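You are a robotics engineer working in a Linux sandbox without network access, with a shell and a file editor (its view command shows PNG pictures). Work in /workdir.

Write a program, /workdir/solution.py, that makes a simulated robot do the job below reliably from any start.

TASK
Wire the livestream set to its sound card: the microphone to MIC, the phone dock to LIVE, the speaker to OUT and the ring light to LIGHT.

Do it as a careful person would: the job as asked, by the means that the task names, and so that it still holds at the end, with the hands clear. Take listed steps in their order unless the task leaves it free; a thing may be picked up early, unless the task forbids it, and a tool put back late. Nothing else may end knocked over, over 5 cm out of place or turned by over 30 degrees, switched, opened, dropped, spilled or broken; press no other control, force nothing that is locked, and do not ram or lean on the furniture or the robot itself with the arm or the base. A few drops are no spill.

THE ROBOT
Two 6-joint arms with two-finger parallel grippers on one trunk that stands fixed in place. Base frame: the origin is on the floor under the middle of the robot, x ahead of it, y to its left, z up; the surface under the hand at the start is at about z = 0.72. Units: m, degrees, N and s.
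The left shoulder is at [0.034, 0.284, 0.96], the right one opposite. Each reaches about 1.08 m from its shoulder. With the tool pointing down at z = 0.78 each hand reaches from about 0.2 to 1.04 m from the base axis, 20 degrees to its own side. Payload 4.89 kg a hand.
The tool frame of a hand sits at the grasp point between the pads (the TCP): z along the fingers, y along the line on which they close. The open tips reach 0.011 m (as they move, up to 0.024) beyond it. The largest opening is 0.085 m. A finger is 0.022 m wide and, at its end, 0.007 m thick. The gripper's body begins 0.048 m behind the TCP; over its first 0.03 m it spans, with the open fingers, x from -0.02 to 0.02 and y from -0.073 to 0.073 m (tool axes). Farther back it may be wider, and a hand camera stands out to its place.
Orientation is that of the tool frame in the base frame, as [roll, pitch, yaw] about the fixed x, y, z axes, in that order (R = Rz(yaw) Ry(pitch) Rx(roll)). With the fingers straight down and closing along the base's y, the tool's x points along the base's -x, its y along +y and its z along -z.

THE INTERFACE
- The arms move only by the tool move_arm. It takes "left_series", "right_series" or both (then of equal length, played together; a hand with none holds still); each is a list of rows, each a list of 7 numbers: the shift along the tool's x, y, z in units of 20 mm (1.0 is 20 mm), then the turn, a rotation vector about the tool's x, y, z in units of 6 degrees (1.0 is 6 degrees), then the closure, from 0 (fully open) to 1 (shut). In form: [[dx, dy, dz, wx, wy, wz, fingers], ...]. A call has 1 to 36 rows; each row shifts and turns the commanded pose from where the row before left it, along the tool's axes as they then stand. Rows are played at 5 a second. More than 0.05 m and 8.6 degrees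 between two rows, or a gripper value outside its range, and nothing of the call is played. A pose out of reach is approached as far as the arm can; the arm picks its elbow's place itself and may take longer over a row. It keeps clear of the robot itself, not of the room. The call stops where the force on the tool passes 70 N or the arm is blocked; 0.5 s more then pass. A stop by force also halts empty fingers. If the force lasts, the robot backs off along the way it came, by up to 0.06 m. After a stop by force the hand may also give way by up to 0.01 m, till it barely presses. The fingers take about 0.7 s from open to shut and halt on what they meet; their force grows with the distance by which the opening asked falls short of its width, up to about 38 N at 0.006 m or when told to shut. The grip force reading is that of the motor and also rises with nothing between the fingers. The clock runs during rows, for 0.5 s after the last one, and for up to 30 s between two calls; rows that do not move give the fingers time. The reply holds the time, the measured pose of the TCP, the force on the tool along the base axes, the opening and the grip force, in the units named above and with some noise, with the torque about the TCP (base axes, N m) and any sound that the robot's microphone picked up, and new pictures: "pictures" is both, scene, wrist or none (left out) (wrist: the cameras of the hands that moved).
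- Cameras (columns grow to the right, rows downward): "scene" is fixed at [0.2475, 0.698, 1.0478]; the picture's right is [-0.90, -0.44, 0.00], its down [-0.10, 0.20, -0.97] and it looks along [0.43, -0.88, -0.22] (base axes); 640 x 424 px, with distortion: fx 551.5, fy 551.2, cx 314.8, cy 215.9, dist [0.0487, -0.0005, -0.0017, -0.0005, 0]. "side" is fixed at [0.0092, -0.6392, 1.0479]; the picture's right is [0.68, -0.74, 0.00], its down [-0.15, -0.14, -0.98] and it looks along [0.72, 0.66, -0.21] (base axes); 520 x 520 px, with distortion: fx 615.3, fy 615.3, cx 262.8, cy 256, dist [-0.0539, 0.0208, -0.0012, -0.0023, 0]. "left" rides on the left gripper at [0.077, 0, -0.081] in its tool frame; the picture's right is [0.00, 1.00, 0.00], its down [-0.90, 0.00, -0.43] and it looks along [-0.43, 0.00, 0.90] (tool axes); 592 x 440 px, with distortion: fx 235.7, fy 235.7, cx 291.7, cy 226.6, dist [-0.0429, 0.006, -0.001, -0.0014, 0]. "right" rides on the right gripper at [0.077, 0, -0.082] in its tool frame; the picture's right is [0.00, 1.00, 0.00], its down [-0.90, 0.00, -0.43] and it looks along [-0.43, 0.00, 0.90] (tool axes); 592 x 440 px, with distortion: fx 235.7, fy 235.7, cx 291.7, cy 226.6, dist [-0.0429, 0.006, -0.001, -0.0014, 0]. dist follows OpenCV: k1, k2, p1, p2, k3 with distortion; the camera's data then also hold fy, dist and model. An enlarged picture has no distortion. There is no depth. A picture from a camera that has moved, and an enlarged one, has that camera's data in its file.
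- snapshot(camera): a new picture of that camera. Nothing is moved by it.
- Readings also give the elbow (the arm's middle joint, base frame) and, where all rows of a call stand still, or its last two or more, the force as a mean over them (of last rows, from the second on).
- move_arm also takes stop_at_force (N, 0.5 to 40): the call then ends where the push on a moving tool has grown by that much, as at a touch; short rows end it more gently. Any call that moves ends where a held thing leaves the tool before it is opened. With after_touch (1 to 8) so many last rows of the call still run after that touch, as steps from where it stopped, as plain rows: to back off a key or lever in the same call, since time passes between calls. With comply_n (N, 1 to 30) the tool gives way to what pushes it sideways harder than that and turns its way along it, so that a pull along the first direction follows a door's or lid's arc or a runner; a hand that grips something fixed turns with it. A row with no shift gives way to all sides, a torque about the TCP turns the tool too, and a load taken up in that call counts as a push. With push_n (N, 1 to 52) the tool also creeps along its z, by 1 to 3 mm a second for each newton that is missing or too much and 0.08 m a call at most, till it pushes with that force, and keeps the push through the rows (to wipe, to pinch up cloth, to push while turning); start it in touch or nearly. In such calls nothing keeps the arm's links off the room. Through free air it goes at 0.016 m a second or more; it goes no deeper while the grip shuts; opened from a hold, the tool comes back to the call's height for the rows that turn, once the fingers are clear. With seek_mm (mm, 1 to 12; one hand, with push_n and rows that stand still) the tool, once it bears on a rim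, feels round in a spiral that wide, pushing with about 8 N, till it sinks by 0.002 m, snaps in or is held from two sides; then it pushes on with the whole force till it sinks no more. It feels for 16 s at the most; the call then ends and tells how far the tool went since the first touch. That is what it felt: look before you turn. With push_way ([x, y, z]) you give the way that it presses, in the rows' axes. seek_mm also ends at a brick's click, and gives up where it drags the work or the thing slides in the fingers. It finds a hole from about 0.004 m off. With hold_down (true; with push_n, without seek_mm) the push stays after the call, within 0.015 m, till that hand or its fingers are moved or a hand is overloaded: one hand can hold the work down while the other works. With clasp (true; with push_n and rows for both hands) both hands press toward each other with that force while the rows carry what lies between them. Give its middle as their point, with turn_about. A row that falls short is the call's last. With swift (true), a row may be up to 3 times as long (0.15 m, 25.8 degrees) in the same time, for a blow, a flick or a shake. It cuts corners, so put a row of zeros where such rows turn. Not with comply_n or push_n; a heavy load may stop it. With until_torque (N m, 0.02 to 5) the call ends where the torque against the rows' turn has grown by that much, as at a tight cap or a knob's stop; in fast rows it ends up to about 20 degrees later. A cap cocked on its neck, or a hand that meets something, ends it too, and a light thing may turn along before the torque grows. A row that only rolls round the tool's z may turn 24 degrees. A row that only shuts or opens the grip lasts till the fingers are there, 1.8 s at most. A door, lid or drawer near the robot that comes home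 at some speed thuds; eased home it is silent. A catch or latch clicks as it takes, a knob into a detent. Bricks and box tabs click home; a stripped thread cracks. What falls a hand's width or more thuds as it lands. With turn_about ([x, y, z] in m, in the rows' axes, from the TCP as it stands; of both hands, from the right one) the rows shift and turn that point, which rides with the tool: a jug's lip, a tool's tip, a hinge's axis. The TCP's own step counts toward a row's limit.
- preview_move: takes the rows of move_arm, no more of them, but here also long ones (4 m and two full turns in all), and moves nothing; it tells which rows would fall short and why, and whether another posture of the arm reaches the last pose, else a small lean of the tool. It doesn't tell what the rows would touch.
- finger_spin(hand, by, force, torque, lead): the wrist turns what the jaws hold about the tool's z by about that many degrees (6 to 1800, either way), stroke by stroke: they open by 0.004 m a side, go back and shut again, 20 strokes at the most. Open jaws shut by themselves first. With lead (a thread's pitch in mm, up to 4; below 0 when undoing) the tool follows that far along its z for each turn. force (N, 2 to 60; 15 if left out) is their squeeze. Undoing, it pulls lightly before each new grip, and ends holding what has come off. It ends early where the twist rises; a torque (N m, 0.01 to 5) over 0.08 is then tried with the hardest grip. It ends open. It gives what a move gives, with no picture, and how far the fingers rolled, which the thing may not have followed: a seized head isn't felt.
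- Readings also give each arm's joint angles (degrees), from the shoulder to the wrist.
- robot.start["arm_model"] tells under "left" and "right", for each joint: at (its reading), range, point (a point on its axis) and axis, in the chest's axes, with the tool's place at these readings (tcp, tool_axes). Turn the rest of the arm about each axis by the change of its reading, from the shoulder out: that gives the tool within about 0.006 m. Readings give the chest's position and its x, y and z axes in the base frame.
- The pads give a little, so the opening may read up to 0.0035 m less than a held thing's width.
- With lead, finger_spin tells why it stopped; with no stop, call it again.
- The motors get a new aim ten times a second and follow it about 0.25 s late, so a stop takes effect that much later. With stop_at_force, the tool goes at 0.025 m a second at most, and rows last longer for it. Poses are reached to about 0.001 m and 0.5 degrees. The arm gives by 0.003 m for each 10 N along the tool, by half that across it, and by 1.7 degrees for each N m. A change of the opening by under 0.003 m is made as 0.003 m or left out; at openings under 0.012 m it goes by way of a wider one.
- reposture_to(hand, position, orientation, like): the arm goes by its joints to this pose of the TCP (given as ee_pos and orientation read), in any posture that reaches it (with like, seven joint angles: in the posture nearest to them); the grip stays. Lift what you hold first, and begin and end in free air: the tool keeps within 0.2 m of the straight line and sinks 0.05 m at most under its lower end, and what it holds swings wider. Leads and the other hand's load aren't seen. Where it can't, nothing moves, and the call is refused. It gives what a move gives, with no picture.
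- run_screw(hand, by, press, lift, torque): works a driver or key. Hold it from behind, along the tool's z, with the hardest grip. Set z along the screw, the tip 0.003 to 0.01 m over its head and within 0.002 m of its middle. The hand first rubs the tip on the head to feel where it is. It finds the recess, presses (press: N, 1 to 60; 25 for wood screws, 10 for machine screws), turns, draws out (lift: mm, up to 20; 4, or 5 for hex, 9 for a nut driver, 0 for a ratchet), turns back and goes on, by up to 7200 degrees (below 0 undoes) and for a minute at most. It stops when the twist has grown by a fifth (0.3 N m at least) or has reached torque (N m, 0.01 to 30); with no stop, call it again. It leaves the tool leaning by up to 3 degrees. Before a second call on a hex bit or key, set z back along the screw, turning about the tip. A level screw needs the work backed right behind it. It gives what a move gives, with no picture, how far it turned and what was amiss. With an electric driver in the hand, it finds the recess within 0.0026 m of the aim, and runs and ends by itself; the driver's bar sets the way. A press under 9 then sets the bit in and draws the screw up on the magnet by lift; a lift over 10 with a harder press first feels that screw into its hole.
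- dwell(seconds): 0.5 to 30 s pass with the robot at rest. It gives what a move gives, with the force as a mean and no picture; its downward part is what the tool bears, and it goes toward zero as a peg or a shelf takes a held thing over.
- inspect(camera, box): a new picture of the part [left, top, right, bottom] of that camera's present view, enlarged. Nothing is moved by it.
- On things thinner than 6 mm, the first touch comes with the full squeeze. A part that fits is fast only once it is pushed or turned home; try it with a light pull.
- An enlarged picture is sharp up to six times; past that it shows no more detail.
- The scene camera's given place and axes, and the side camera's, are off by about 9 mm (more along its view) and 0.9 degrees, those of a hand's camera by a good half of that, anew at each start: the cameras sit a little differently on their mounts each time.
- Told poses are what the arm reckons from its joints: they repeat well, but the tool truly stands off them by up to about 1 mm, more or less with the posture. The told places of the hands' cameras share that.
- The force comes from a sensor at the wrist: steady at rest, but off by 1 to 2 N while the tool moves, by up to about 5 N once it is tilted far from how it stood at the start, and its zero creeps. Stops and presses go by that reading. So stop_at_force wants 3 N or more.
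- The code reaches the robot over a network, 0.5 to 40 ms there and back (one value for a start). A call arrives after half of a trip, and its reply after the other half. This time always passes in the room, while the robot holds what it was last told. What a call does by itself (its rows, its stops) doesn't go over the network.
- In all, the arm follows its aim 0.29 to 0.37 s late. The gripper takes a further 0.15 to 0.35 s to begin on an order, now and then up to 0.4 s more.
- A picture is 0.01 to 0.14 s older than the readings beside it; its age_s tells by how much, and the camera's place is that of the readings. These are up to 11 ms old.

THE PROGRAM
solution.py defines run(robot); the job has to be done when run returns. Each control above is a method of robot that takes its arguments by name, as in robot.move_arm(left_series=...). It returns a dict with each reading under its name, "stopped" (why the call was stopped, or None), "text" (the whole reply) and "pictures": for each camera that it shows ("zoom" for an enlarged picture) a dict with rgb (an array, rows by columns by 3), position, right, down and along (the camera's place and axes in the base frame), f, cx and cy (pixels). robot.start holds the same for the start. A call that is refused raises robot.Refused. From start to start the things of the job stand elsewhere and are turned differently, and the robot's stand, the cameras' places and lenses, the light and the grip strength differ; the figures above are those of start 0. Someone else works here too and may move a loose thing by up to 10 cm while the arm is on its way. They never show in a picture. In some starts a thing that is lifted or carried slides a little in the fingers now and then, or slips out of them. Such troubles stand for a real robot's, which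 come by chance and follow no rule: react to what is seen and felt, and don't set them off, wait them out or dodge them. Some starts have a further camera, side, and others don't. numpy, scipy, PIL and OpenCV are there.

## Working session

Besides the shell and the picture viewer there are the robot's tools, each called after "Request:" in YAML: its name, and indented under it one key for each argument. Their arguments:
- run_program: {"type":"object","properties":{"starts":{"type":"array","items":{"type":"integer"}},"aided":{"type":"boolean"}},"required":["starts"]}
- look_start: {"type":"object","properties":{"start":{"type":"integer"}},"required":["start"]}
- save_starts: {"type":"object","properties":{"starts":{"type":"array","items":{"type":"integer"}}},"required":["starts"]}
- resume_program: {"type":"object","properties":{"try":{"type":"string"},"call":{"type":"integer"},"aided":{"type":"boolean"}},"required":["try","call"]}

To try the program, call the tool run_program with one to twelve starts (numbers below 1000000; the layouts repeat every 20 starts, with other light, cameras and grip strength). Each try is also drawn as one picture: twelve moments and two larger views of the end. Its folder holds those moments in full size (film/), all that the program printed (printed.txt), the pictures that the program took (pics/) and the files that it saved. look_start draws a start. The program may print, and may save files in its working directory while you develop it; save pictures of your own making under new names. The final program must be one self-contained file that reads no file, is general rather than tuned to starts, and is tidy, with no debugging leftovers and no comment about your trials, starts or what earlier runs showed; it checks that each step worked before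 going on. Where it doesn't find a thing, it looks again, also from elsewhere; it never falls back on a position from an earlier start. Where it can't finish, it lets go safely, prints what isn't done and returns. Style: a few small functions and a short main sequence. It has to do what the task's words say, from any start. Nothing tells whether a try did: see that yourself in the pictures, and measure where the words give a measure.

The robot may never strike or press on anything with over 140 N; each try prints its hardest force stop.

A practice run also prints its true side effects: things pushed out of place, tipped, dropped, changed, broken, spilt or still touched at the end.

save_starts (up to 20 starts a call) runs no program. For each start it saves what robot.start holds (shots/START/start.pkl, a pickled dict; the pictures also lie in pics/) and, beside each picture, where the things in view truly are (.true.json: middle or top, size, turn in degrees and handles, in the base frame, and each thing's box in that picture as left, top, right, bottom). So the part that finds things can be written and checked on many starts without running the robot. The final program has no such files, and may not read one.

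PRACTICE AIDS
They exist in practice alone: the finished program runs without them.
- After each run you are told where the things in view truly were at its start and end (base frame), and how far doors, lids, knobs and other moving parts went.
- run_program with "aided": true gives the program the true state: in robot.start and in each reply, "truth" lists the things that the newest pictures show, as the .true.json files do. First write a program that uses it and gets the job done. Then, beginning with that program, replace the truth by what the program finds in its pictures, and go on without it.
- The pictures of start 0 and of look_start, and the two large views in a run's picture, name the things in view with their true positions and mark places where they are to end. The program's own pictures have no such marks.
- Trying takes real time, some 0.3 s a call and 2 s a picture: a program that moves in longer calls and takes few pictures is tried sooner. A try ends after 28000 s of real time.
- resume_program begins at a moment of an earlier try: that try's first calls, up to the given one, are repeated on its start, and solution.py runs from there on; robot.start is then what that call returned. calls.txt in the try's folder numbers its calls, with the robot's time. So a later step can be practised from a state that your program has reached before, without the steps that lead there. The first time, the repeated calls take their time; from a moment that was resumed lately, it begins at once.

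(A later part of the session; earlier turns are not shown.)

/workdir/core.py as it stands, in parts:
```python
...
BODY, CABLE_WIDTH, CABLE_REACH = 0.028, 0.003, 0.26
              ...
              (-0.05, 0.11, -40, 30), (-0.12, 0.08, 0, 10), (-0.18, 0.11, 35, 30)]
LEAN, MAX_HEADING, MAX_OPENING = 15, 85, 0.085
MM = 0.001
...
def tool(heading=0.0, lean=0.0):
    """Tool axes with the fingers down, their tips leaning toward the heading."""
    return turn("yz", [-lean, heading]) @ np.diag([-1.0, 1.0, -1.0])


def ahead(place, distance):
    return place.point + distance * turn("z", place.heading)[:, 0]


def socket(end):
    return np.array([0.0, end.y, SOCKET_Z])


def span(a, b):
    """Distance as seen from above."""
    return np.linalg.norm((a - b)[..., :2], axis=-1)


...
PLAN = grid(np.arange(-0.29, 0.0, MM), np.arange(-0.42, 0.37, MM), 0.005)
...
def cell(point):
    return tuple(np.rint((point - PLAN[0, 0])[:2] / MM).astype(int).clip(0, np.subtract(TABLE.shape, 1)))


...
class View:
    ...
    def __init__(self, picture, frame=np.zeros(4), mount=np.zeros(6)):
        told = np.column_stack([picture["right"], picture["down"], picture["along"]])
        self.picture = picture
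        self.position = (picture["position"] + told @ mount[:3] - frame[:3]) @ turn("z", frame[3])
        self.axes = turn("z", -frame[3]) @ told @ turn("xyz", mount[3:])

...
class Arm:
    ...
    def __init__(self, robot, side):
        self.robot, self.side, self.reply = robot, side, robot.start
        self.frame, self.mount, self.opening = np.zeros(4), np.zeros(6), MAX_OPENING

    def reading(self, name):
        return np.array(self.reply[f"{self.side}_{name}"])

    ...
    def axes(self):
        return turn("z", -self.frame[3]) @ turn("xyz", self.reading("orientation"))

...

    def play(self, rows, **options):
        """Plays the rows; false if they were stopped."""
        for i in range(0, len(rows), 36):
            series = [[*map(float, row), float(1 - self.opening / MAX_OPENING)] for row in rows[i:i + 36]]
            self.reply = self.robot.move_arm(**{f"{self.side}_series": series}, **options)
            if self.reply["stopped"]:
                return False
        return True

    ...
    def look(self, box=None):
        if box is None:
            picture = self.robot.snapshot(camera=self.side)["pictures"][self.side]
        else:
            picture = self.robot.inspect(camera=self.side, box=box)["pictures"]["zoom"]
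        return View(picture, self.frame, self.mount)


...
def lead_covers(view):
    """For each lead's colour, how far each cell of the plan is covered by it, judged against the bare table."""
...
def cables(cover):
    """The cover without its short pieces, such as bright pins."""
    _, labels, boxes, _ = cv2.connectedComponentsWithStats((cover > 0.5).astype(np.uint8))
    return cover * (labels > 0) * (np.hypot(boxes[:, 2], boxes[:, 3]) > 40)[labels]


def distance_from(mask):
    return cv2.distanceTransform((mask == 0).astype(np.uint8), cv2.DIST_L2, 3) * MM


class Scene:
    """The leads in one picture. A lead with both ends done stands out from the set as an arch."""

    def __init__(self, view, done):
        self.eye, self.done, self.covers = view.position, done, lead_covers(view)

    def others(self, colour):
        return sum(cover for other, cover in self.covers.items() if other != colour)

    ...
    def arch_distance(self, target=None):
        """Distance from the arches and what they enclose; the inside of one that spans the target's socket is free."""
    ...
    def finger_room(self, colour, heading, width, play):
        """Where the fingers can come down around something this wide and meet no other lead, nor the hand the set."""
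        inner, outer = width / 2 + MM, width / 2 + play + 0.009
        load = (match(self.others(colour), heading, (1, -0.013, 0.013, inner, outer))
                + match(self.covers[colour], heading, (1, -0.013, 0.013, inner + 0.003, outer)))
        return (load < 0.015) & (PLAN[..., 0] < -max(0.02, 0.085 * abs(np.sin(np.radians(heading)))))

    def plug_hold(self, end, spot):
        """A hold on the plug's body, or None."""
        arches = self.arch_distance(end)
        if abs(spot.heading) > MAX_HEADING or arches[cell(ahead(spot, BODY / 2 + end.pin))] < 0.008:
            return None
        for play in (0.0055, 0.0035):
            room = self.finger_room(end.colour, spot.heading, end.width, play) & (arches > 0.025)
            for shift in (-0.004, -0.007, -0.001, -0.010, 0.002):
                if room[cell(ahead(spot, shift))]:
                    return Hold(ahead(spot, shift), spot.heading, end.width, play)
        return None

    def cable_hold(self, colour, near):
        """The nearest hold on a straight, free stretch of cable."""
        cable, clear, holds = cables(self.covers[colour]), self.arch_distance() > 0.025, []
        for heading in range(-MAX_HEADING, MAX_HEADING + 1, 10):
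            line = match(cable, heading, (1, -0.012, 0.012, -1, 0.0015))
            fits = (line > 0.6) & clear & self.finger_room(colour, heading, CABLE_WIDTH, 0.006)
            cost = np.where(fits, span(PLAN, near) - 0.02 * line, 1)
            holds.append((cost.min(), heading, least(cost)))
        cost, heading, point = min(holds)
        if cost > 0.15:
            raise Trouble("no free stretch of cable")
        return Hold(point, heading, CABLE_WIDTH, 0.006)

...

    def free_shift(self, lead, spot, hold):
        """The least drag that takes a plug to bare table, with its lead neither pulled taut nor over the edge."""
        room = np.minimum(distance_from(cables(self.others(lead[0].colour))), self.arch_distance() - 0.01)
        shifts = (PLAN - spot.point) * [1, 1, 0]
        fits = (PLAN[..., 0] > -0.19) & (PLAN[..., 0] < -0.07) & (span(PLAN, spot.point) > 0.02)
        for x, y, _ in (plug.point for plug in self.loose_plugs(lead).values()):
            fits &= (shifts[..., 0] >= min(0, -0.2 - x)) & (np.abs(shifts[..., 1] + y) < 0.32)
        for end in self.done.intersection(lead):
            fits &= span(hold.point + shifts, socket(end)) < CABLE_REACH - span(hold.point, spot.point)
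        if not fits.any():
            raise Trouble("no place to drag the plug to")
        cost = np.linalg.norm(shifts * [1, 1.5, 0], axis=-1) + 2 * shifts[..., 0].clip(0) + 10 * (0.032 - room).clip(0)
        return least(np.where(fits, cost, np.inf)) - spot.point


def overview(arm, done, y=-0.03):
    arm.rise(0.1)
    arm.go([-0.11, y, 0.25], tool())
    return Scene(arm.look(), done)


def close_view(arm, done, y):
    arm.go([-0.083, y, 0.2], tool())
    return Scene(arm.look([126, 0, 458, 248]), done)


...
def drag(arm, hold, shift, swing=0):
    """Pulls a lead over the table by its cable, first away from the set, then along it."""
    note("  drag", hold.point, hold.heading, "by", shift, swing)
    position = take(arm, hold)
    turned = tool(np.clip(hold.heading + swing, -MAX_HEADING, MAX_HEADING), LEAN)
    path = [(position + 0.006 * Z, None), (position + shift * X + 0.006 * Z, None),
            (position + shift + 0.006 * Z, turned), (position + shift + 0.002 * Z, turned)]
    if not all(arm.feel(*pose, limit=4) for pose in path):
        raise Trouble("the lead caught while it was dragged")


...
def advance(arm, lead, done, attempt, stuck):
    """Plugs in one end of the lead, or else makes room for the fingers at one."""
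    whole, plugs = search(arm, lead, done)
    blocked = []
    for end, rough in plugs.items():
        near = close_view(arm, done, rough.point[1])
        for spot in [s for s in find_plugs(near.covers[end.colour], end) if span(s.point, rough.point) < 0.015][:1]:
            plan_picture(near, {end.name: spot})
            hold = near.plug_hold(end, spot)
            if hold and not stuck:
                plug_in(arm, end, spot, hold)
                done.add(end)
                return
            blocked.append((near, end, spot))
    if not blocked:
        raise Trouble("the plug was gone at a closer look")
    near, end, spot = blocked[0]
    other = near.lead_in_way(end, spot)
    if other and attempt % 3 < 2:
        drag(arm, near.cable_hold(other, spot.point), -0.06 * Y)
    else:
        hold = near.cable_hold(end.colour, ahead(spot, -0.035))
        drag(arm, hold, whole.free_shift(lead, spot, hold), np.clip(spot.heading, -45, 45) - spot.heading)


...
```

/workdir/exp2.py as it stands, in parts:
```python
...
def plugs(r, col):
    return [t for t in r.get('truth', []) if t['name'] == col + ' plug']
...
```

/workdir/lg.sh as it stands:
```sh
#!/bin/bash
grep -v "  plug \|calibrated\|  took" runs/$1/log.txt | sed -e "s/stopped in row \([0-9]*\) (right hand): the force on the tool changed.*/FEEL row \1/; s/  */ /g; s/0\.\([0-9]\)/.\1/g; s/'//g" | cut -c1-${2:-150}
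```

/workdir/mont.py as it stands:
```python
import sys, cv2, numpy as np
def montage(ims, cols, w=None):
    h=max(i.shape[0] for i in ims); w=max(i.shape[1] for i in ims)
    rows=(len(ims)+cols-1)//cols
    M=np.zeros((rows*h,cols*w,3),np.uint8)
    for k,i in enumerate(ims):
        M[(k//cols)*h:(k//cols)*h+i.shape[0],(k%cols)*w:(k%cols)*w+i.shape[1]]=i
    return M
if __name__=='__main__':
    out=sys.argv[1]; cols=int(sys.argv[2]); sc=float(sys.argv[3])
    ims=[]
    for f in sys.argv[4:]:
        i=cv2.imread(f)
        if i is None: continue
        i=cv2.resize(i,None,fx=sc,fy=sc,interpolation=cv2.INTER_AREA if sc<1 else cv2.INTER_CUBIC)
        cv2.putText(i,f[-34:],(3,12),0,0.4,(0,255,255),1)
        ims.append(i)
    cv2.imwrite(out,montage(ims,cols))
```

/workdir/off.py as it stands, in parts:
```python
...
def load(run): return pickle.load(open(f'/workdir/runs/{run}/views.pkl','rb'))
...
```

```bash
cd /workdir && ./lg.sh 015_start26 170
```

```text
[ 14] sees {MIC: ([-.092, .208], -20, .94)}
[ 14] hold MIC [-.0958 .2094 0. ] -20 .015 .0055
[ 15] push SNAP peak 16 -10:12 -9:15 -7:16 -5:16 -2:16 0:16!
[ 17] sees {microphone: ([-.077, .242], 45, .95)}
[ 17] hold microphone [-.0798 .2392 0. ] 45 .015 .0055
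[ 18] push SNAP peak 16 -10:12 -10:16 -6:12 -3:11 -1:10 1:14!
[ 20] sees {dock: ([-.091, .005], 5, .88)}
[ 20] hold dock [-.095 .0047 0. ] 5 .014 .0055
[ 21] push SNAP peak 15 -6:1 -4:3 -3:7 -2:12 -1:15 2:14!
[ 23] sees {LIVE: ([-.086, -.073], -60, .79)}
[ 23] hold LIVE [-.088 -.0695 0. ] -60 .014 .0055
[ 24] push SNAP peak 18 -1:1 0:6 1:9 4:10 5:10! 6:18
[ 26] sees {speaker: ([-.107, -.031], -90, .88)}
[ 27] sees {OUT: ([-.098, -.008], -15, .78)}
[ 27] drag [-.107 .016 0. ] 85 by [-.02 0. 0. ] 45
[ 29] sees {speaker: ([-.13, -.029], -100, .91)}
[ 30] sees {OUT: ([-.111, -.015], -35, .76)}
[ 30] drag [-.122 .017 0. ] 75 by [-.02 0. 0. ] 55
[ 32] sees {speaker: ([-.153, -.027], -110, .9)}
[ 33] sees {OUT: ([-.127, -.021], -50, .89)}
[ 33] drag [-.137 .019 0. ] 65 by [-.02 0. 0. ] 65
[ 35] sees {speaker: ([-.173, -.022], -115, .84)}
[ 36] sees {OUT: ([-.15, -.017], -60, .78)}
[ 36] drag [-.15 .023 0. ] 65 by [-.017 -.011 0. ] 70
[ 38] sees {speaker: ([-.19, -.023], -120, .81)}
[ 39] sees {OUT: ([-.168, -.02], -70, .77)}
[ 39] drag [-.162 .022 0. ] 55 by [ 0. -.02 0. ] 75
[ 39] stop in call 240 FEEL row 1
[ 39] TROUBLE the lead caught while it was dragged
[ 41] sees {speaker: ([-.183, -.037], -115, .84)}
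[ 42] sees {OUT: ([-.167, -.02], -65, .73)}
[ 42] drag [-.159 .012 0. ] 65 by [-.007 -.019 0. ] 70
[ 44] sees {speaker: ([-.189, -.043], -120, .86)}
[ 45] sees {OUT: ([-.172, -.03], -70, .7)}
[ 45] drag [-.161 .003 0. ] 55 by [ 0. -.02 0. ] 75
[ 47] sees {speaker: ([-.186, -.048], -120, .87)}
[ 48] sees {OUT: ([-.169, -.035], -70, .69)}
[ 48] drag [-.158 -.002 0. ] 55 by [ 0. -.02 0. ] 75
[ 50] sees {speaker: ([-.164, -.057], -115, .91)}
[ 51] sees {OUT: ([-.181, -.04], -80, .97)}
[ 51] hold OUT [-.1827 -.0302 0. ] -80 .012 .0055
[ 52] push SNAP peak 17 -10:5 -7:4 -6:10 -5:14 -4:17 -1:15!
[ 54] sees {speaker: ([-.153, -.062], -115, .92)}
[ 54] drag [-.138 -.031 0. ] 65 by [-.02 0. 0. ] 70
[ 56] sees {speaker: ([-.17, -.06], -115, .91)}
[ 56] drag [-.154 -.028 0. ] 55 by [-.02 0. 0. ] 70
[ 58] sees {speaker: ([-.191, -.059], -120, .93)}
[ 58] drag [-.173 -.029 0. ] 55 by [ .001 -.02 0. ] 75
[ 60] sees {LIGHT: ([-.138, -.177], -35, .9)}
[ 60] hold LIGHT [-.1413 -.1747 0. ] -35 .017 .0055
[ 61] push SNAP peak 14 -10:1 -8:4 -7:8 -5:12 -3:9 -1:14!
[ 63] sees {ring light: ([-.167, -.249], -85, .94)}
[ 63] hold ring light [-.1673 -.245 0. ] -85 .012 .0055
[ 64] push SNAP peak 19 -7:3 -6:6 -4:10 -2:8! -0:11 -0:19
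[ 65] press OUT
[ 65] push FAIL peak 26 -2:7 -2:13 -1:20 -1:26
[ 67] sees {speaker: ([-.181, -.076], -115, .9)}
[ 67] drag [-.167 -.044 0. ] 65 by [-.009 -.018 0. ] 70
[ 69] sees {speaker: ([-.182, -.084], -115, .92)}
[ 69] drag [-.167 -.052 0. ] 65 by [-.007 -.019 0. ] 70
[ 71] sees {speaker: ([-.178, -.089], -115, .91)}
[ 71] drag [-.163 -.057 0. ] 65 by [-.012 -.016 0. ] 70
[ 73] sees {speaker: ([-.179, -.091], -115, .92)}
[ 73] drag [-.164 -.059 0. ] 65 by [-.011 -.017 0. ] 70
[ 75] sees {speaker: ([-.178, -.093], -115, .9)}
[ 75] drag [-.164 -.061 0. ] 65 by [-.012 -.016 0. ] 70
[ 77] sees {speaker: ([-.177, -.093], -115, .9)}
[ 77] drag [-.163 -.061 0. ] 65 by [-.012 -.016 0. ] 70
[ 79] sees {speaker: ([-.173, -.089], -110, .91)}
[ 79] drag [-.16 -.056 0. ] 65 by [-.017 -.011 0. ] 65
[ 81] sees {speaker: ([-.183, -.089], -115, .93)}
[ 81] drag [-.168 -.057 0. ] 65 by [-.007 -.019 0. ] 70
[ 83] sees {speaker: ([-.178, -.093], -115, .9)}
[ 83] drag [-.164 -.061 0. ] 65 by [-.012 -.016 0. ] 70
[ 85] sees {speaker: ([-.175, -.091], -110, .89)}
[ 85] drag [-.162 -.058 0. ] 65 by [-.015 -.014 0. ] 65
[ 87] sees {speaker: ([-.182, -.091], -115, .92)}
[ 87] drag [-.167 -.059 0. ] 65 by [-.007 -.019 0. ] 70
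[ 89] sees {speaker: ([-.175, -.094], -110, .91)}
[ 89] drag [-.162 -.061 0. ] 65 by [-.015 -.014 0. ] 65
[ 92] sees {speaker: ([-.17, -.084], -110, .91)}
[ 92] drag [-.157 -.051 0. ] 65 by [-.02 0. 0. ] 65
[ 94] sees {speaker: ([-.188, -.078], -115, .93)}
[ 94] drag [-.173 -.047 0. ] 65 by [ 0. -.02 0. ] 70
[ 96] sees {speaker: ([-.179, -.09], -110, .9)}
[ 96] drag [-.166 -.057 0. ] 65 by [-.011 -.017 0. ] 65
[ 98] sees {speaker: ([-.181, -.092], -115, .92)}
[ 98] drag [-.166 -.06 0. ] 65 by [-.009 -.018 0. ] 70
[100] sees {speaker: ([-.153, -.08], -105, .93)}
[100] drag [-.144 -.046 0. ] 75 by [-.02 0. 0. ] 60
[102] sees {speaker: ([-.171, -.077], -110, .93)}
[102] drag [-.159 -.044 0. ] 65 by [-.019 -.007 0. ] 65
[104] sees {speaker: ([-.19, -.08], -115, .93)}
[104] drag [-.175 -.048 0. ] 65 by [ 0. -.02 0. ] 70
[106] sees {speaker: ([-.18, -.092], -110, .9)}
[106] drag [-.167 -.059 0. ] 65 by [-.009 -.018 0. ] 65
[108] sees {speaker: ([-.177, -.094], -110, .92)}
[108] drag [-.164 -.061 0. ] 65 by [-.012 -.016 0. ] 65
[110] sees {speaker: ([-.168, -.086], -110, .92)}
[110] drag [-.156 -.053 0. ] 65 by [-.02 0. 0. ] 65
[112] sees {speaker: ([-.186, -.081], -115, .93)}
[112] drag [-.171 -.049 0. ] 65 by [ 0. -.02 0. ] 70
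[114] sees {speaker: ([-.177, -.095], -110, .93)}
[114] drag [-.165 -.062 0. ] 65 by [-.012 -.016 0. ] 65
[115] VERDICT r:microphone(1) r:MIC(0) w:dock(-11) w:LIVE(-11) y:OUT(-7) y:LOOSE[-183 -103 6] b:LIGHT(-10) b:ring light(-9)
```

```bash
cd /workdir && for s in 33 28; do echo == $s; ./lg.sh 015_start$s 140; done; cat plans.py raws.py off.py
```

```text
== 33
[ 14] sees {MIC: ([-.16, .056], 0, .96)}
[ 15] sees {microphone: ([-.163, .145], 5, .96)}
[ 15] hold microphone [-.167 .1447 0. ] 5 .015 .0055
[ 16] push SNAP peak 23 -7:16 -5:16 -4:16 -4:16 -2:16 -1:16!
[ 18] sees {MIC: ([-.153, .068], -45, .94)}
[ 18] drag [-.158 .04 0. ] 25 by [-0. -.06 -0. ] 0
[ 20] sees {MIC: ([-.147, .073], -75, .94)}
[ 20] drag [-.155 .107 0. ] -75 by [ 0. -.02 0. ] 30
[ 20] stop in call 100 FEEL row 1
[ 20] TROUBLE the lead caught while it was dragged
[ 22] sees {MIC: ([-.142, .064], -75, .95)}
[ 22] hold MIC [-.143 .0679 0. ] -75 .015 .0055
[ 23] push SNAP peak 13 -12:8 -10:12 -8:12 -5:12 -3:13 -1:12!
[ 25] sees {dock: ([-.069, .02], 20, .9)}
[ 25] hold dock [-.0728 .0186 0. ] 20 .014 .0055
[ 26] push SNAP peak 16 -4:0 -3:3 -2:7 -1:10 0:16 3:12!
[ 28] sees {LIVE: ([-.037, -.023], -35, .92)}
[ 28] drag [-.066 -.004 0. ] -35 by [-.034 0. 0. ] 0
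[ 30] sees {LIVE: ([-.071, -.023], -40, .88)}
[ 30] hold LIVE [-.0741 -.0204 0. ] -40 .014 .0055
[ 31] push SNAP peak 13 -4:-1 -2:4 -1:7 0:10 2:11 4:13!
[ 33] sees {speaker: ([-.12, .04], 30, .86)}
[ 34] sees {OUT: ([-.127, .099], 10, .79)}
[ 34] drag [-.15 .023 0. ] 25 by [-.016 -.021 0. ] 0
[ 36] sees {speaker: ([-.128, .018], 20, .97)}
[ 36] hold speaker [-.1318 .0166 0. ] 20 .012 .0055
[ 37] push SNAP peak 19 -10:6 -8:5 -6:9 -5:13 -4:19 -1:16!
[ 39] sees {OUT: ([-.124, .03], 70, .96)}
[ 39] drag [-.137 -.003 0. ] 65 by [-.019 -.008 0. ] -25
[ 41] sees {OUT: ([-.14, .016], 70, .97)}
[ 41] hold OUT [-.1414 .0122 0. ] 70 .012 .0055
[ 42] push SNAP peak 16 -6:3 -5:7 -3:10 -0:8! 1:11 1:16
[ 44] sees {LIGHT: ([-.16, -.173], 30, .89)}
[ 44] hold LIGHT [-.1635 -.175 0. ] 30 .017 .0055
[ 45] push SNAP peak 18 -9:4 -7:8 -7:13 -5:16 -3:17 -0:18!
[ 47] sees {ring light: ([-.101, -.243], -55, .92)}
[ 47] drag [-.121 -.214 0. ] -55 by [-.02 0. 0. ] 10
[ 49] sees {ring light: ([-.121, -.24], -65, .89)}
[ 49] hold ring light [-.1227 -.2364 0. ] -65 .012 .0055
[ 50] push SNAP peak 15 -7:3 -5:5 -5:8 -3:11 -0:10! 1:15
[ 51] press MIC
[ 51] push FAIL peak 25 -2:7 -2:13 -1:20 -1:25
[ 51] press microphone
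[ 51] push FAIL peak 26 -2:10 -2:15 -1:16 -1:16 -1:21 -1:26
[ 51] VERDICT r:microphone(1) r:MIC(2) w:dock(-10) w:LIVE(-10) y:OUT(-6) y:speaker(-8) b:LIGHT(-9) b:ring light(-9)
== 28
[ 14] sees {MIC: ([-.121, .177], 0, .96)}
[ 14] hold MIC [-.125 .177 0. ] 0 .015 .0055
[ 15] push SNAP peak 16 -10:13 -9:16 -5:13 -4:13 0:12! 1:15
[ 17] sees {microphone: ([-.111, .252], 60, .95)}
[ 17] hold microphone [-.113 .2485 0. ] 60 .015 .0055
[ 18] push SNAP peak 13 -10:10 -9:13 -6:13 -4:12 -1:13 1:13!
[ 20] sees {dock: ([-.051, .073], 0, .65)}
[ 21] sees {LIVE: ([-.044, -.019], 5, .91)}
[ 21] hold LIVE [-.048 -.0193 0. ] 5 .014 .0055
[ 22] push SNAP peak 19 -5:3 -4:6 -3:13 -1:14 -1:19 2:18!
[ 24] sees {dock: ([-.05, .075], -15, .55)}
[ 24] drag [-.122 .096 0. ] -15 by [-.026 -.025 0. ] 0
[ 26] sees {dock: ([-.069, .076], -5, .83)}
[ 26] drag [-.105 .079 0. ] -5 by [-.024 -.018 0. ] 0
[ 28] sees {dock: ([-.071, .077], -5, .82)}
[ 28] drag [-.106 .08 0. ] -5 by [-.026 -.017 0. ] 0
[ 30] sees {dock: ([-.072, .083], 0, .67)}
[ 30] drag [-.111 .084 0. ] -5 by [-.03 -.02 0. ] 0
[ 32] sees {dock: ([-.073, .086], 0, .62)}
[ 32] drag [-.113 .085 0. ] 5 by [-.027 -.024 0. ] 0
[ 34] sees {dock: ([-.075, .095], 10, .68)}
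[ 34] drag [-.118 .089 0. ] 5 by [-.034 -.027 0. ] 0
[ 36] sees {dock: ([-.089, .101], 20, .68)}
[ 36] drag [-.122 .089 0. ] 15 by [-.039 -.017 0. ] 0
[ 38] sees {dock: ([-.125, .104], 40, .9)}
[ 38] drag [-.151 .081 0. ] 45 by [-.02 0. 0. ] 0
[ 40] sees {dock: ([-.145, .11], 55, .86)}
[ 40] drag [-.166 .081 0. ] 55 by [-.02 0. 0. ] -10
[ 42] sees {dock: ([-.169, .114], 70, .83)}
[ 42] hold dock [-.1724 .1046 0. ] 70 .014 .0055
[ 43] push SNAP peak 21 -5:5 -4:8 -3:12 -1:16 -1:21 2:21!
[ 45] sees {speaker: ([-.127, -.036], 20, .95)}
[ 45] hold speaker [-.1308 -.0374 0. ] 20 .012 .0055
[ 46] push SNAP peak 21 -7:5 -6:7 -4:13 -3:18 -3:21 0:20!
[ 48] sees {OUT: ([-.145, .027], 75, .97)}
[ 48] hold OUT [-.146 .0231 0. ] 75 .012 .0055
[ 49] push SNAP peak 14 -9:4 -7:4 -6:7 -4:12 -2:13 0:14!
[ 51] sees {LIGHT: ([-.068, -.109], -5, .87)}
[ 51] hold LIGHT [-.072 -.1087 0. ] -5 .017 .0055
[ 52] push SNAP peak 16 -8:2 -6:6 -5:10 -2:9 0:9! 0:16
[ 54] sees {ring light: ([-.07, -.201], -25, .9)}
[ 54] hold ring light [-.0736 -.1993 0. ] -25 .012 .0055
[ 55] push SNAP peak 22 -8:5 -7:11 -5:12 -4:17 -3:22 1:17!
[ 56] VERDICT r:microphone(1) r:MIC(1) w:dock(-11) w:LIVE(-11) y:OUT(-7) y:speaker(-8) b:LIGHT(-10) b:ring light(-9)
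"""plans.py run cols k1 k2 ... : plan views"""
exec(open('off.py').read())
V=load(sys.argv[1]); ims=[]
for k in map(int,sys.argv[3:]):
    im=view(V[k]).sample(PLAN)[::-1,::-1,::-1].astype(np.uint8).copy()
    cv2.putText(im,str(k),(5,280),0,0.7,(0,0,255),2); ims.append(im)
cv2.imwrite('v/m.png',montage(ims,int(sys.argv[2])))
"""raws.py cols scale run:k ... : raw views"""
exec(open('off.py').read())
ims=[]; C={}
for a in sys.argv[3:]:
    run,k=a.split(':'); V=C.setdefault(run,None) or load(run); C[run]=V
    im=V[int(k)]['picture']['rgb'][::-1,::-1,::-1].copy(); im=cv2.resize(im,None,fx=float(sys.argv[2]),fy=float(sys.argv[2]),interpolation=cv2.INTER_AREA)
    cv2.putText(im,a[-8:],(5,20),0,0.6,(0,0,255),2); ims.append(im)
cv2.imwrite('v/m.png',montage(ims,int(sys.argv[1])))
import pickle, sys, time
exec(open('/workdir/core.py').read())
np.set_printoptions(precision=4, suppress=True, linewidth=200)
def note(*a): print(*a)
def load(run): return pickle.load(open(f'/workdir/runs/{run}/views.pkl','rb'))
def view(d): return View(d['picture'], d['rig'], d['mount'])
from mont import montage
E={e.name:e for e in ENDS}
def true_plugs(d):
    out=[]
    for t in d['truth'] or []:
        if t['name'].endswith('plug'):
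            c=(np.array(t['centre'])-np.r_[d['rig'][:2],0.72])@turn('z',d['rig'][3])
            out.append((t['name'].split()[0],c,(t['yaw']+90-d['rig'][3]+180)%360-180,t['tilt']))
    return out
```

```bash
cd /workdir && python3 plans.py 015_start26 2 19 25 28 50 53 66 && cp v/m.png v/m1.png && python3 plans.py 015_start28 2 19 23 25 31 37 41 && cp v/m.png v/m2.png
```

```text
(no output)
```

View /workdir/v/m1.png

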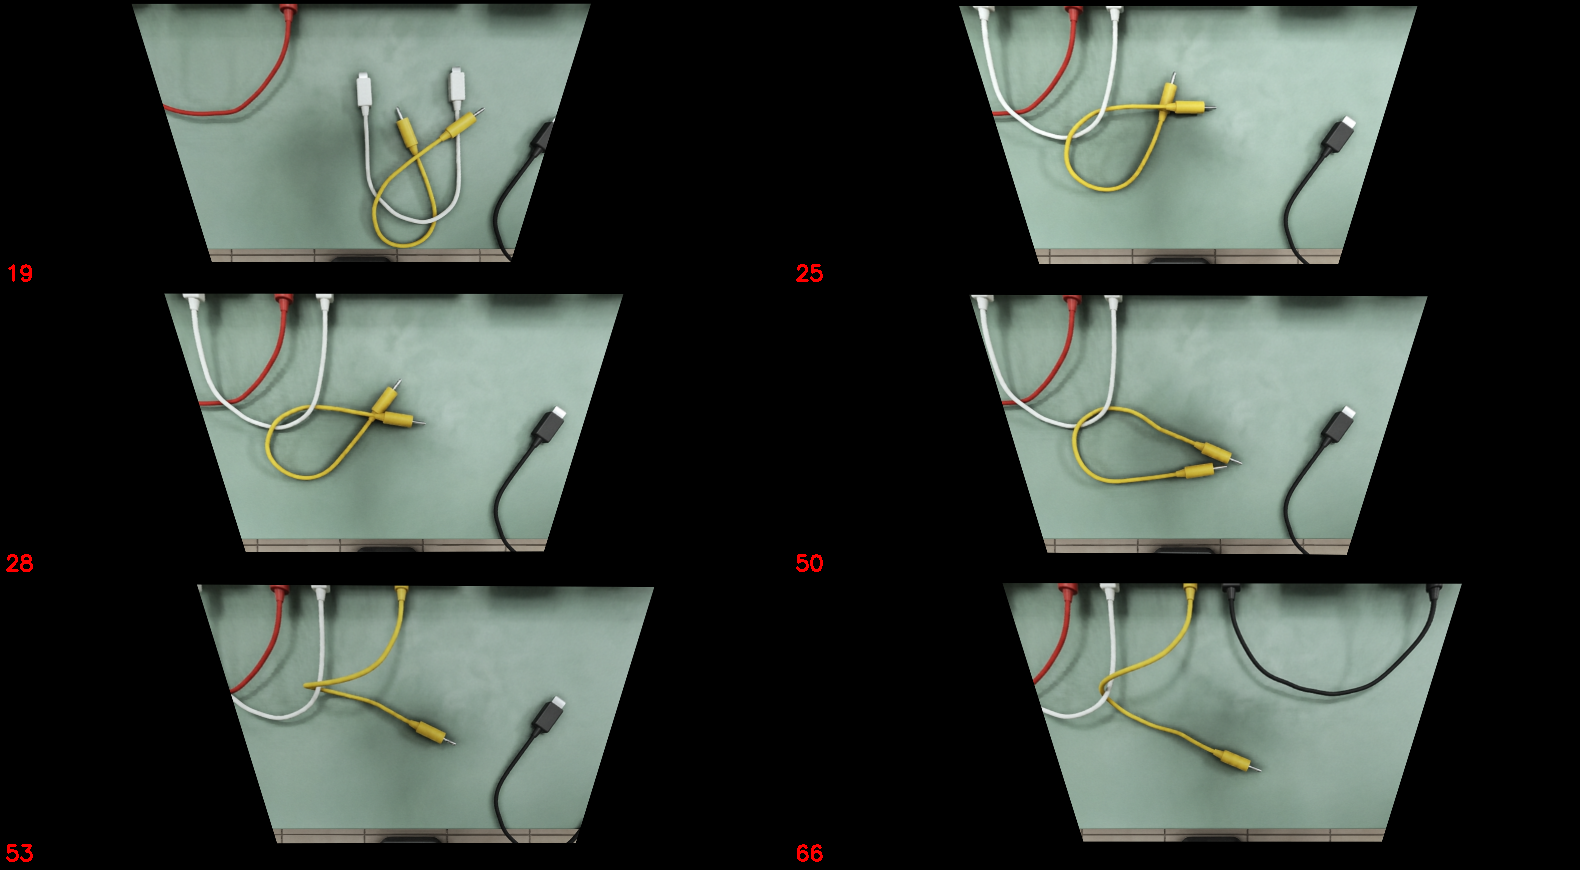

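View /workdir/v/m2.png

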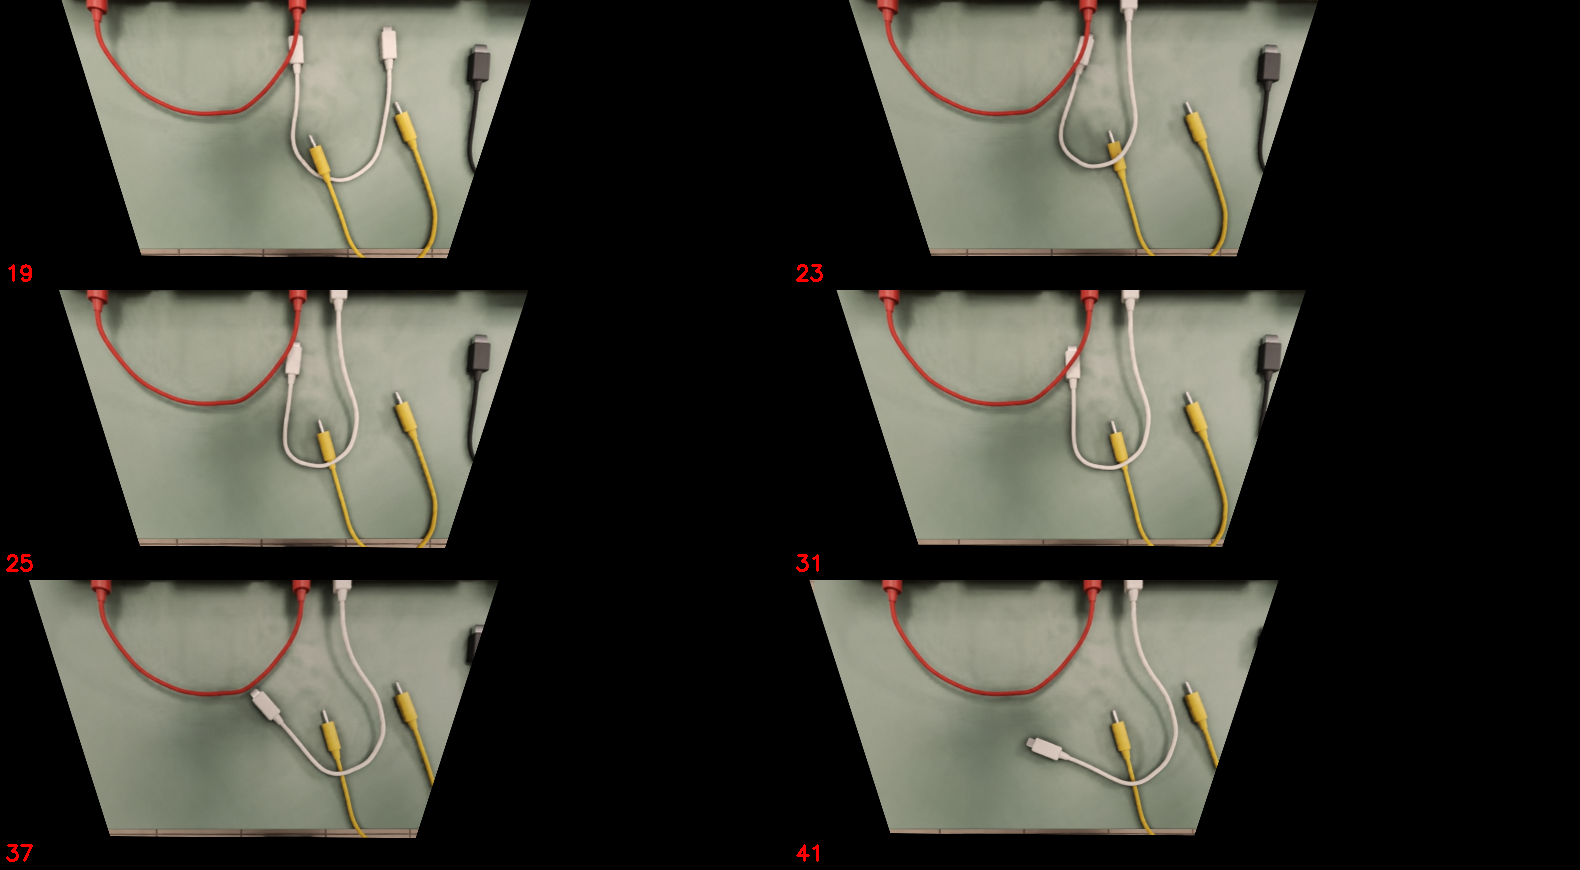

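```bash
cd /workdir && python3 - <<'E'
import pickle,glob
s=pickle.load(open('shots/0/start.pkl','rb')) if glob.glob('shots/0/start.pkl') else pickle.load(open(glob.glob('shots/*/start.pkl')[0],'rb'))
m=s['arm_model']['right']
print(type(m), m.keys() if isinstance(m,dict) else '')
for k,v in m.items(): print(k,v)
E
cat mkres.py; head -c 1500 runs/015_start38/calls.txt; ls runs/015_start38
```

```text
<class 'dict'> dict_keys(['at', 'range', 'point', 'axis', 'slides', 'tcp', 'tool_axes'])
at [3.42, 0.92, 0.0, 102.72, 103.7, 89.96, 3.42]
range [[-170.0, 170.0], [-95.0, 112.0], [0.0, 0.0], [2.0, 164.0], [-66.0, 273.0], [-170.0, 170.0], [-175.0, 175.0]]
point [[0.06, -0.42, 0.0], [0.0518, -0.2822, 0.0], [0.0518, -0.2822, 0.0], [0.0664, -0.4126, 0.4249], [0.4467, -0.3899, 0.3325], [0.4391, -0.2631, 0.3325], [0.539, -0.2571, 0.2326]]
axis [[0.0, 0.0, 1.0], [-0.0596, 0.9982, 0.0], [0.0, 0.0, 0.0], [-0.0596, 0.9982, 0.0], [0.0596, -0.9982, 0.0], [-0.9982, -0.0596, -0.001], [0.0009, 0.0007, -1.0]]
slides [False, False, False, False, False, False, False]
tcp [0.5392, -0.257, 0.0905]
tool_axes [[-1.0, 0.0, -0.0009], [0.0, 1.0, 0.0007], [0.0009, 0.0007, -1.0]]
"""mkres.py run view_index body.py -> solution.py that resumes at that picture call"""
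import sys,pickle
run,k,body=sys.argv[1],int(sys.argv[2]),sys.argv[3]
calls=[l.split() for l in open(f'runs/{run}/calls.txt') if l.split() and l.split()[-1] in('inspect','snapshot')]
d=pickle.load(open(f'runs/{run}/views.pkl','rb'))[k]
head=f"\nRIG=np.array({d['rig'].tolist()}); MOUNT=np.array({d['mount'].tolist()})\n"
open('solution.py','w').write(open('core.py').read()+head+open(body).read()+open('debug.py').read())
print('call',calls[k][0],d['tag'])
1 1.5 s move_arm
2 5.6 s move_arm
3 6.6 s move_arm
4 8.7 s move_arm
5 8.7 s snapshot
6 9.6 s move_arm
7 11.5 s move_arm
8 11.5 s snapshot
9 14.9 s move_arm
10 16.8 s move_arm
11 16.8 s snapshot
12 19.1 s move_arm
13 19.1 s snapshot
14 21.9 s move_arm
15 21.9 s snapshot
16 24.1 s move_arm
17 24.1 s snapshot
18 26.6 s move_arm
19 26.6 s snapshot
20 28.5 s move_arm
21 28.5 s snapshot
22 30.7 s move_arm
23 30.7 s snapshot
24 32.8 s move_arm
25 32.8 s snapshot
26 34.9 s move_arm
27 34.9 s snapshot
28 37.1 s move_arm
29 37.1 s snapshot
30 39.0 s move_arm
31 39.0 s snapshot
32 41.7 s move_arm
33 41.7 s snapshot
34 44.7 s move_arm
35 44.7 s inspect
36 47.1 s move_arm
37 47.1 s inspect
38 49.7 s move_arm
39 50.6 s move_arm
40 52.9 s move_arm
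41 53.8 s move_arm
42 55.6 s move_arm
43 58.5 s move_arm
44 65.2 s move_arm
45 66.8 s move_arm
46 67.7 s move_arm
47 67.7 s inspect
48 68.6 s move_arm
49 69.4 s move_arm
50 70.3 s move_arm
51 71.2 s move_arm
52 72.0 s move_arm
53 72.9 s move_arm
54 73.7 s move_arm
55 74.6 s move_arm
56 75.5 s move_arm
57 76.3 s move_arm
58 77.2 s move_arm
59 78.0 s move_arm
60 78.9 s move_arm
61 79.7 s move_arm
62 80.6 s move_arm
63 81.5 s move_arm
64 82.3 s move_arm
65 83.2 s move_arm
66 84.0 s move_arm
67 84.9 s move_arm
68 86.8 s move_arm
69 89.4 s move_arm
70 92.2 s move_arm
71 92.2 s snapshot
72 94.7 s move_arm
73 94.7 s inspect
74 98.2 s move_arm
75 99.1 s move_arm
76 101.5 s move_arm
77 102.3 s move_arm
78 104.4 s move_arm
79 107.2 s move_arm
80 111.9 s movcalls.txt
film
film.png
log.txt
pics
printed.txt
solution.py
views.pkl
```

```bash
cd /workdir && cp core.py core_v4.py && python3 - <<'E'
s=open('core.py').read()
def rep(a,b):
    global s
    assert s.count(a)==1,(s.count(a),a)
    s=s.replace(a,b)
rep("LEAN, MAX_HEADING, MAX_OPENING = 15, 85, 0.085","LEAN, MAX_HEADING, WRIST_RANGE, MAX_OPENING = 15, 135, 165, 0.085")
rep('''def socket(end):''','''def clearance(heading):
    """How far from the set the fingers must stay for the hand to clear it."""
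    return np.interp(abs(heading), [15, 45, 90, MAX_HEADING], [0.02, 0.06, 0.085, 0.155])


def socket(end):''')
rep('''    def play(self, rows''','''    def can_face(self, heading):
        present = np.degrees(np.arctan2(-self.axes[0, 1], self.axes[1, 1]))
        return abs(heading) <= MAX_HEADING and abs(self.reading("joint angles")[-1] + present - heading) < WRIST_RANGE

    def play(self, rows''')
rep('''    def __init__(self, view, done):
        self.eye, self.done, self.covers = view.position, done, lead_covers(view)
''','''    def __init__(self, arm, done, box=None):
        view = arm.look(box)
        self.arm, self.done, self.eye, self.covers = arm, done, view.position, lead_covers(view)
''')
rep('''        return (load < 0.015) & (PLAN[..., 0] < -max(0.02, 0.085 * abs(np.sin(np.radians(heading)))))
''','''        return (load < 0.015) & (PLAN[..., 0] < -clearance(heading)) & self.arm.can_face(heading)

    def under_arch(self, end, spot):
        arches = self.arch_distance(end)
        return arches[cell(ahead(spot, BODY / 2 + end.pin))] < 0.008 or arches[cell(ahead(spot, -0.01))] < 0.025
''')
rep('''        arches = self.arch_distance(end)
        if abs(spot.heading) > MAX_HEADING or arches[cell(ahead(spot, BODY / 2 + end.pin))] < 0.008:
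            return None
        for play in (0.0055, 0.0035):
            room = self.finger_room(end.colour, spot.heading, end.width, play) & (arches > 0.025)
''','''        arches = self.arch_distance(end)
        if arches[cell(ahead(spot, BODY / 2 + end.pin))] < 0.008:
            return None
        for play in (0.0055, 0.0035):
            room = self.finger_room(end.colour, spot.heading, end.width, play) & (arches > 0.025)
''')
rep("for heading in range(-MAX_HEADING, MAX_HEADING + 1, 10):","for heading in range(-85, 90, 10):")
rep('''    def free_shift(self, lead, spot, hold):
        """The least drag that takes a plug to bare table, with its lead neither pulled taut nor over the edge."""
        room = np.minimum(distance_from(cables(self.others(lead[0].colour))), self.arch_distance() - 0.01)
        shifts = (PLAN - spot.point) * [1, 1, 0]
        fits = (PLAN[..., 0] > -0.19) & (PLAN[..., 0] < -0.07) & (span(PLAN, spot.point) > 0.02)
''','''    def free_shift(self, lead, spot, hold, swing):
        """The least drag that takes a plug to bare table, with its lead neither pulled taut nor over the edge."""
        spring = 0.025 * len(self.done.intersection(lead))  # a lead with one end in springs back
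        room = np.minimum(distance_from(cables(self.others(lead[0].colour))), self.arch_distance() - 0.01 - spring)
        shifts = (PLAN - spot.point) * [1, 1, 0]
        fits = (PLAN[..., 0] > -0.19) & (PLAN[..., 0] < -max(0.07, clearance(spot.heading + swing) + 0.01))
        fits &= (span(PLAN, spot.point) > 0.02) & (hold.point[0] + shifts[..., 0] < -clearance(hold.heading + swing))
''')
rep('''    return Scene(arm.look(), done)''','''    return Scene(arm, done)''')
rep('''    return Scene(arm.look([126, 0, 458, 248]), done)''','''    return Scene(arm, done, [126, 0, 458, 248])''')
rep('''    turned = tool(np.clip(hold.heading + swing, -MAX_HEADING, MAX_HEADING), LEAN)
''','''    turned = tool(hold.heading + swing, LEAN)
''')
rep('''    blocked = []
    for end, rough in plugs.items():
''','''    covered = {end: spot for end, spot in plugs.items() if attempt < 3 and whole.under_arch(end, spot)}
    blocked = []
    for end, rough in (covered or plugs).items():
''')
rep('''    if other and attempt % 3 < 2:
        drag(arm, near.cable_hold(other, spot.point), -0.06 * Y)
    else:
        hold = near.cable_hold(end.colour, ahead(spot, -0.035))
        drag(arm, hold, whole.free_shift(lead, spot, hold), np.clip(spot.heading, -45, 45) - spot.heading)
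''','''    if other and not covered and attempt % 3 < 2:
        drag(arm, near.cable_hold(other, spot.point), -0.06 * Y)
    else:
        hold = near.cable_hold(end.colour, ahead(spot, -0.035))
        swing = 0 if arm.can_face(spot.heading) else -50 * np.sign(spot.heading)
        drag(arm, hold, whole.free_shift(lead, spot, hold, swing), swing)
''')
open('core.py','w').write(s)
E
grep -n "FEEL\|stop in" runs/015_start26/log.txt runs/015_start33/log.txt | head; grep -B3 "stop in call 100" runs/015_start33/log.txt; grep -B3 "stop in call 240" runs/015_start26/log.txt; sed -n 94,101p runs/015_start33/calls.txt; sed -n 234,241p runs/015_start26/calls.txt; grep "took" runs/015_start*/log.txt | awk '{print}' | head -50
```

```text
runs/015_start26/log.txt:39:[ 39]      stop in call 240 stopped in row 1 (right hand): the force on the tool changed by as much as was asked; the commanded pose now lies on the row's lin
runs/015_start33/log.txt:14:[ 20]      stop in call 100 stopped in row 1 (right hand): the force on the tool changed by as much as was asked; the commanded pose now lies on the row's lin
[ 20]   sees {'MIC': ([-0.147, 0.073], -75, 0.94)}
[ 20]   drag [-0.155  0.107  0.   ] -75 by [ 0.   -0.02  0.  ] 30
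[ 20]   took 0.0032 [ 0.0002 -0.0007 -0.0005] [-0.1004 -0.1998  0.2   ]
[ 20]      stop in call 100 stopped in row 1 (right hand): the force on the tool changed by as much as was asked; the commanded pose now lies on the row's lin
[ 39]   sees {'OUT': ([-0.168, -0.02], -70, 0.77)}
[ 39]   drag [-0.162  0.022  0.   ] 55 by [ 0.   -0.02  0.  ] 75
[ 39]   took 0.0025 [-0.0001 -0.0002 -0.0004] [-1.4    -0.0011  0.1   ]
[ 39]      stop in call 240 stopped in row 1 (right hand): the force on the tool changed by as much as was asked; the commanded pose now lies on the row's lin
94 129.4 s move_arm
95 130.3 s move_arm
96 132.2 s move_arm
97 133.1 s move_arm
98 134.0 s move_arm
99 135.7 s move_arm
100 136.8 s move_arm
101 138.7 s move_arm
234 345.9 s move_arm
235 346.8 s move_arm
236 348.7 s move_arm
237 349.6 s move_arm
238 350.5 s move_arm
239 352.2 s move_arm
240 353.3 s move_arm
241 355.0 s move_arm
runs/015_start21/log.txt:[ 14]   took 0.0149 [-0.0004 -0.0004 -0.0005] [0.  0.  0.3]
runs/015_start21/log.txt:[ 17]   took 0.0149 [ 0.      0.0002 -0.0002] [0.0002 0.4    1.    ]
runs/015_start21/log.txt:[ 20]   took 0.0139 [ 0.0001 -0.      0.0002] [ 0.0996 -0.8    -0.3   ]
runs/015_start21/log.txt:[ 23]   took 0.0139 [ 0.0003  0.     -0.    ] [0.1001 0.3    0.2   ]
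runs/015_start21/log.txt:[ 26]   took 0.012 [ 0.0004 -0.0004 -0.0001] [-0.8999  0.3004 -0.4   ]
runs/015_start21/log.txt:[ 29]   took 0.0115 [ 0.0003 -0.0008  0.0005] [ 0.6999 -0.3003  0.7   ]
runs/015_start21/log.txt:[ 32]   took 0.0173 [ 0.0006  0.0004 -0.    ] [0.8    0.0996 0.8   ]
runs/015_start21/log.txt:[ 35]   took 0.012 [-0.0005  0.0006 -0.    ] [ 0.2999 -0.2001 -0.4   ]
runs/015_start26/log.txt:[ 14]   took 0.0148 [-0.0006  0.0005 -0.0001] [ 0.3001 -0.0998  0.9   ]
runs/015_start26/log.txt:[ 17]   took 0.0148 [ 0.      0.0003 -0.0005] [-0.2001  0.0998  0.7   ]
runs/015_start26/log.txt:[ 20]   took 0.014 [ 0.0004 -0.0005 -0.0001] [-0.1    -0.0001  0.5   ]
runs/015_start26/log.txt:[ 23]   took 0.014 [0.0006 0.     0.0001] [0.4995 0.6004 0.8   ]
runs/015_start26/log.txt:[ 27]   took 0.0025 [-0.0002 -0.0003  0.    ] [-0.6998 -0.2006  0.4   ]
runs/015_start26/log.txt:[ 30]   took 0.0025 [ 0.0001 -0.0001 -0.0003] [-0.8004  0.4994  0.7   ]
runs/015_start26/log.txt:[ 33]   took 0.002 [ 0.0009 -0.0002 -0.0003] [-0.5998 -0.2005  0.6   ]
runs/015_start26/log.txt:[ 36]   took 0.0025 [-0.0007  0.0007 -0.0004] [-0.7001  0.0994  0.5   ]
runs/015_start26/log.txt:[ 39]   took 0.0025 [-0.0001 -0.0002 -0.0004] [-1.4    -0.0011  0.1   ]
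runs/015_start26/log.txt:[ 42]   took 0.002 [-0.0004  0.0007  0.0002] [-1.2997 -0.401   0.3   ]
runs/015_start26/log.txt:[ 45]   took 0.002 [ 0.0007 -0.0005  0.0004] [-0.7002  0.2994  1.    ]
runs/015_start26/log.txt:[ 48]   took 0.002 [ 0.     -0.0001 -0.0003] [-0.6004  0.4995  0.8   ]
runs/015_start26/log.txt:[ 51]   took 0.012 [-0.0003  0.0002 -0.0005] [-0.2998 -0.2002  0.    ]
runs/015_start26/log.txt:[ 54]   took 0.0028 [-0.0005 -0.0005 -0.0004] [-1.3993 -0.9011  0.2   ]
runs/015_start26/log.txt:[ 56]   took 0.0028 [ 0.0004 -0.0002 -0.0002] [-0.9997 -0.4008  0.2   ]
runs/015_start26/log.txt:[ 58]   took 0.0025 [-0.0004  0.0005 -0.0003] [-1.0999 -0.1009  0.4   ]
runs/015_start26/log.txt:[ 60]   took 0.0168 [ 0.0004  0.0006 -0.0003] [-0.2998 -0.2002 -0.1   ]
runs/015_start26/log.txt:[ 63]   took 0.012 [ 0.0003 -0.      0.    ] [ 0.3004 -0.4998 -0.1   ]
runs/015_start26/log.txt:[ 65]   took 0.012 [ 0.0001 -0.0002 -0.0003] [-0.8996 -0.5007  0.9   ]
runs/015_start26/log.txt:[ 67]   took 0.0028 [-0.0001  0.     -0.0002] [-0.5996 -0.5005  0.8   ]
runs/015_start26/log.txt:[ 69]   took 0.0028 [-0.0003  0.0004 -0.0003] [-0.6996 -0.5006  0.9   ]
runs/015_start26/log.txt:[ 71]   took 0.0028 [-0.      0.0001 -0.0001] [-1.0994 -0.7009  0.5   ]
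runs/015_start26/log.txt:[ 73]   took 0.0028 [ 0.0005  0.0001 -0.0004] [-0.4997 -0.4004  0.    ]
runs/015_start26/log.txt:[ 75]   took 0.0028 [ 0.0003 -0.0002  0.    ] [-0.7992 -1.0006  1.    ]
runs/015_start26/log.txt:[ 77]   took 0.0028 [-0.0003  0.0004  0.0001] [-0.5995 -0.6005  0.7   ]
runs/015_start26/log.txt:[ 79]   took 0.0028 [ 0.0003 -0.0003 -0.0005] [-0.8994 -0.8007  0.3   ]
runs/015_start26/log.txt:[ 81]   took 0.0028 [ 0.0005 -0.0001  0.0002] [-1.0991 -1.1009  0.    ]
runs/015_start26/log.txt:[ 83]   took 0.0028 [-0.0003 -0.0002 -0.0002] [-0.7991 -1.1006  0.4   ]
runs/015_start26/log.txt:[ 85]   took 0.0028 [-0.0006  0.0001 -0.0002] [-1.1994 -0.701   0.6   ]
runs/015_start26/log.txt:[ 87]   took 0.0028 [0.0006 0.0005 0.    ] [-0.8998 -0.2007  0.5   ]
runs/015_start26/log.txt:[ 89]   took 0.0028 [ 0.0009 -0.0002 -0.0005] [-0.7998 -0.3006  0.6   ]
runs/015_start26/log.txt:[ 92]   took 0.0028 [ 0.0011  0.0006 -0.0007] [-0.499  -1.2004  1.    ]
runs/015_start26/log.txt:[ 94]   took 0.0028 [ 0.0005 -0.0001 -0.0001] [-0.5988 -1.5005 -0.1   ]
runs/015_start26/log.txt:[ 96]   took 0.0028 [-0.0003  0.     -0.0003] [-0.6996 -0.5006  0.    ]
runs/015_start26/log.txt:[ 98]   took 0.0028 [0.0004 0.0006 0.0002] [-0.8992 -1.0007  0.5   ]
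runs/015_start26/log.txt:[100]   took 0.0028 [ 0.0003 -0.0002 -0.0004] [-1.0994 -0.8009  0.5   ]
runs/015_start26/log.txt:[102]   took 0.0028 [-0.0003  0.0003 -0.0002] [-1.0995 -0.6009  0.8   ]
runs/015_start26/log.txt:[104]   took 0.0028 [-0.0001 -0.0003  0.0002] [-0.8994 -0.7007  0.    ]
runs/015_start26/log.txt:[106]   took 0.0028 [0.0002 0.0004 0.0001] [-1.4991 -1.1012  0.3   ]
runs/015_start26/log.txt:[108]   took 0.0028 [ 0.0002 -0.0001 -0.0006] [-0.8989 -1.4007  0.8   ]
runs/015_start26/log.txt:[110]   took 0.0028 [-0.     -0.0002 -0.0001] [-0.9995 -0.6008  0.5   ]
runs/015_start26/log.txt:[112]   took 0.0028 [ 0.0004  0.0001 -0.0009] [-1.3994 -0.8011  0.1   ]
```

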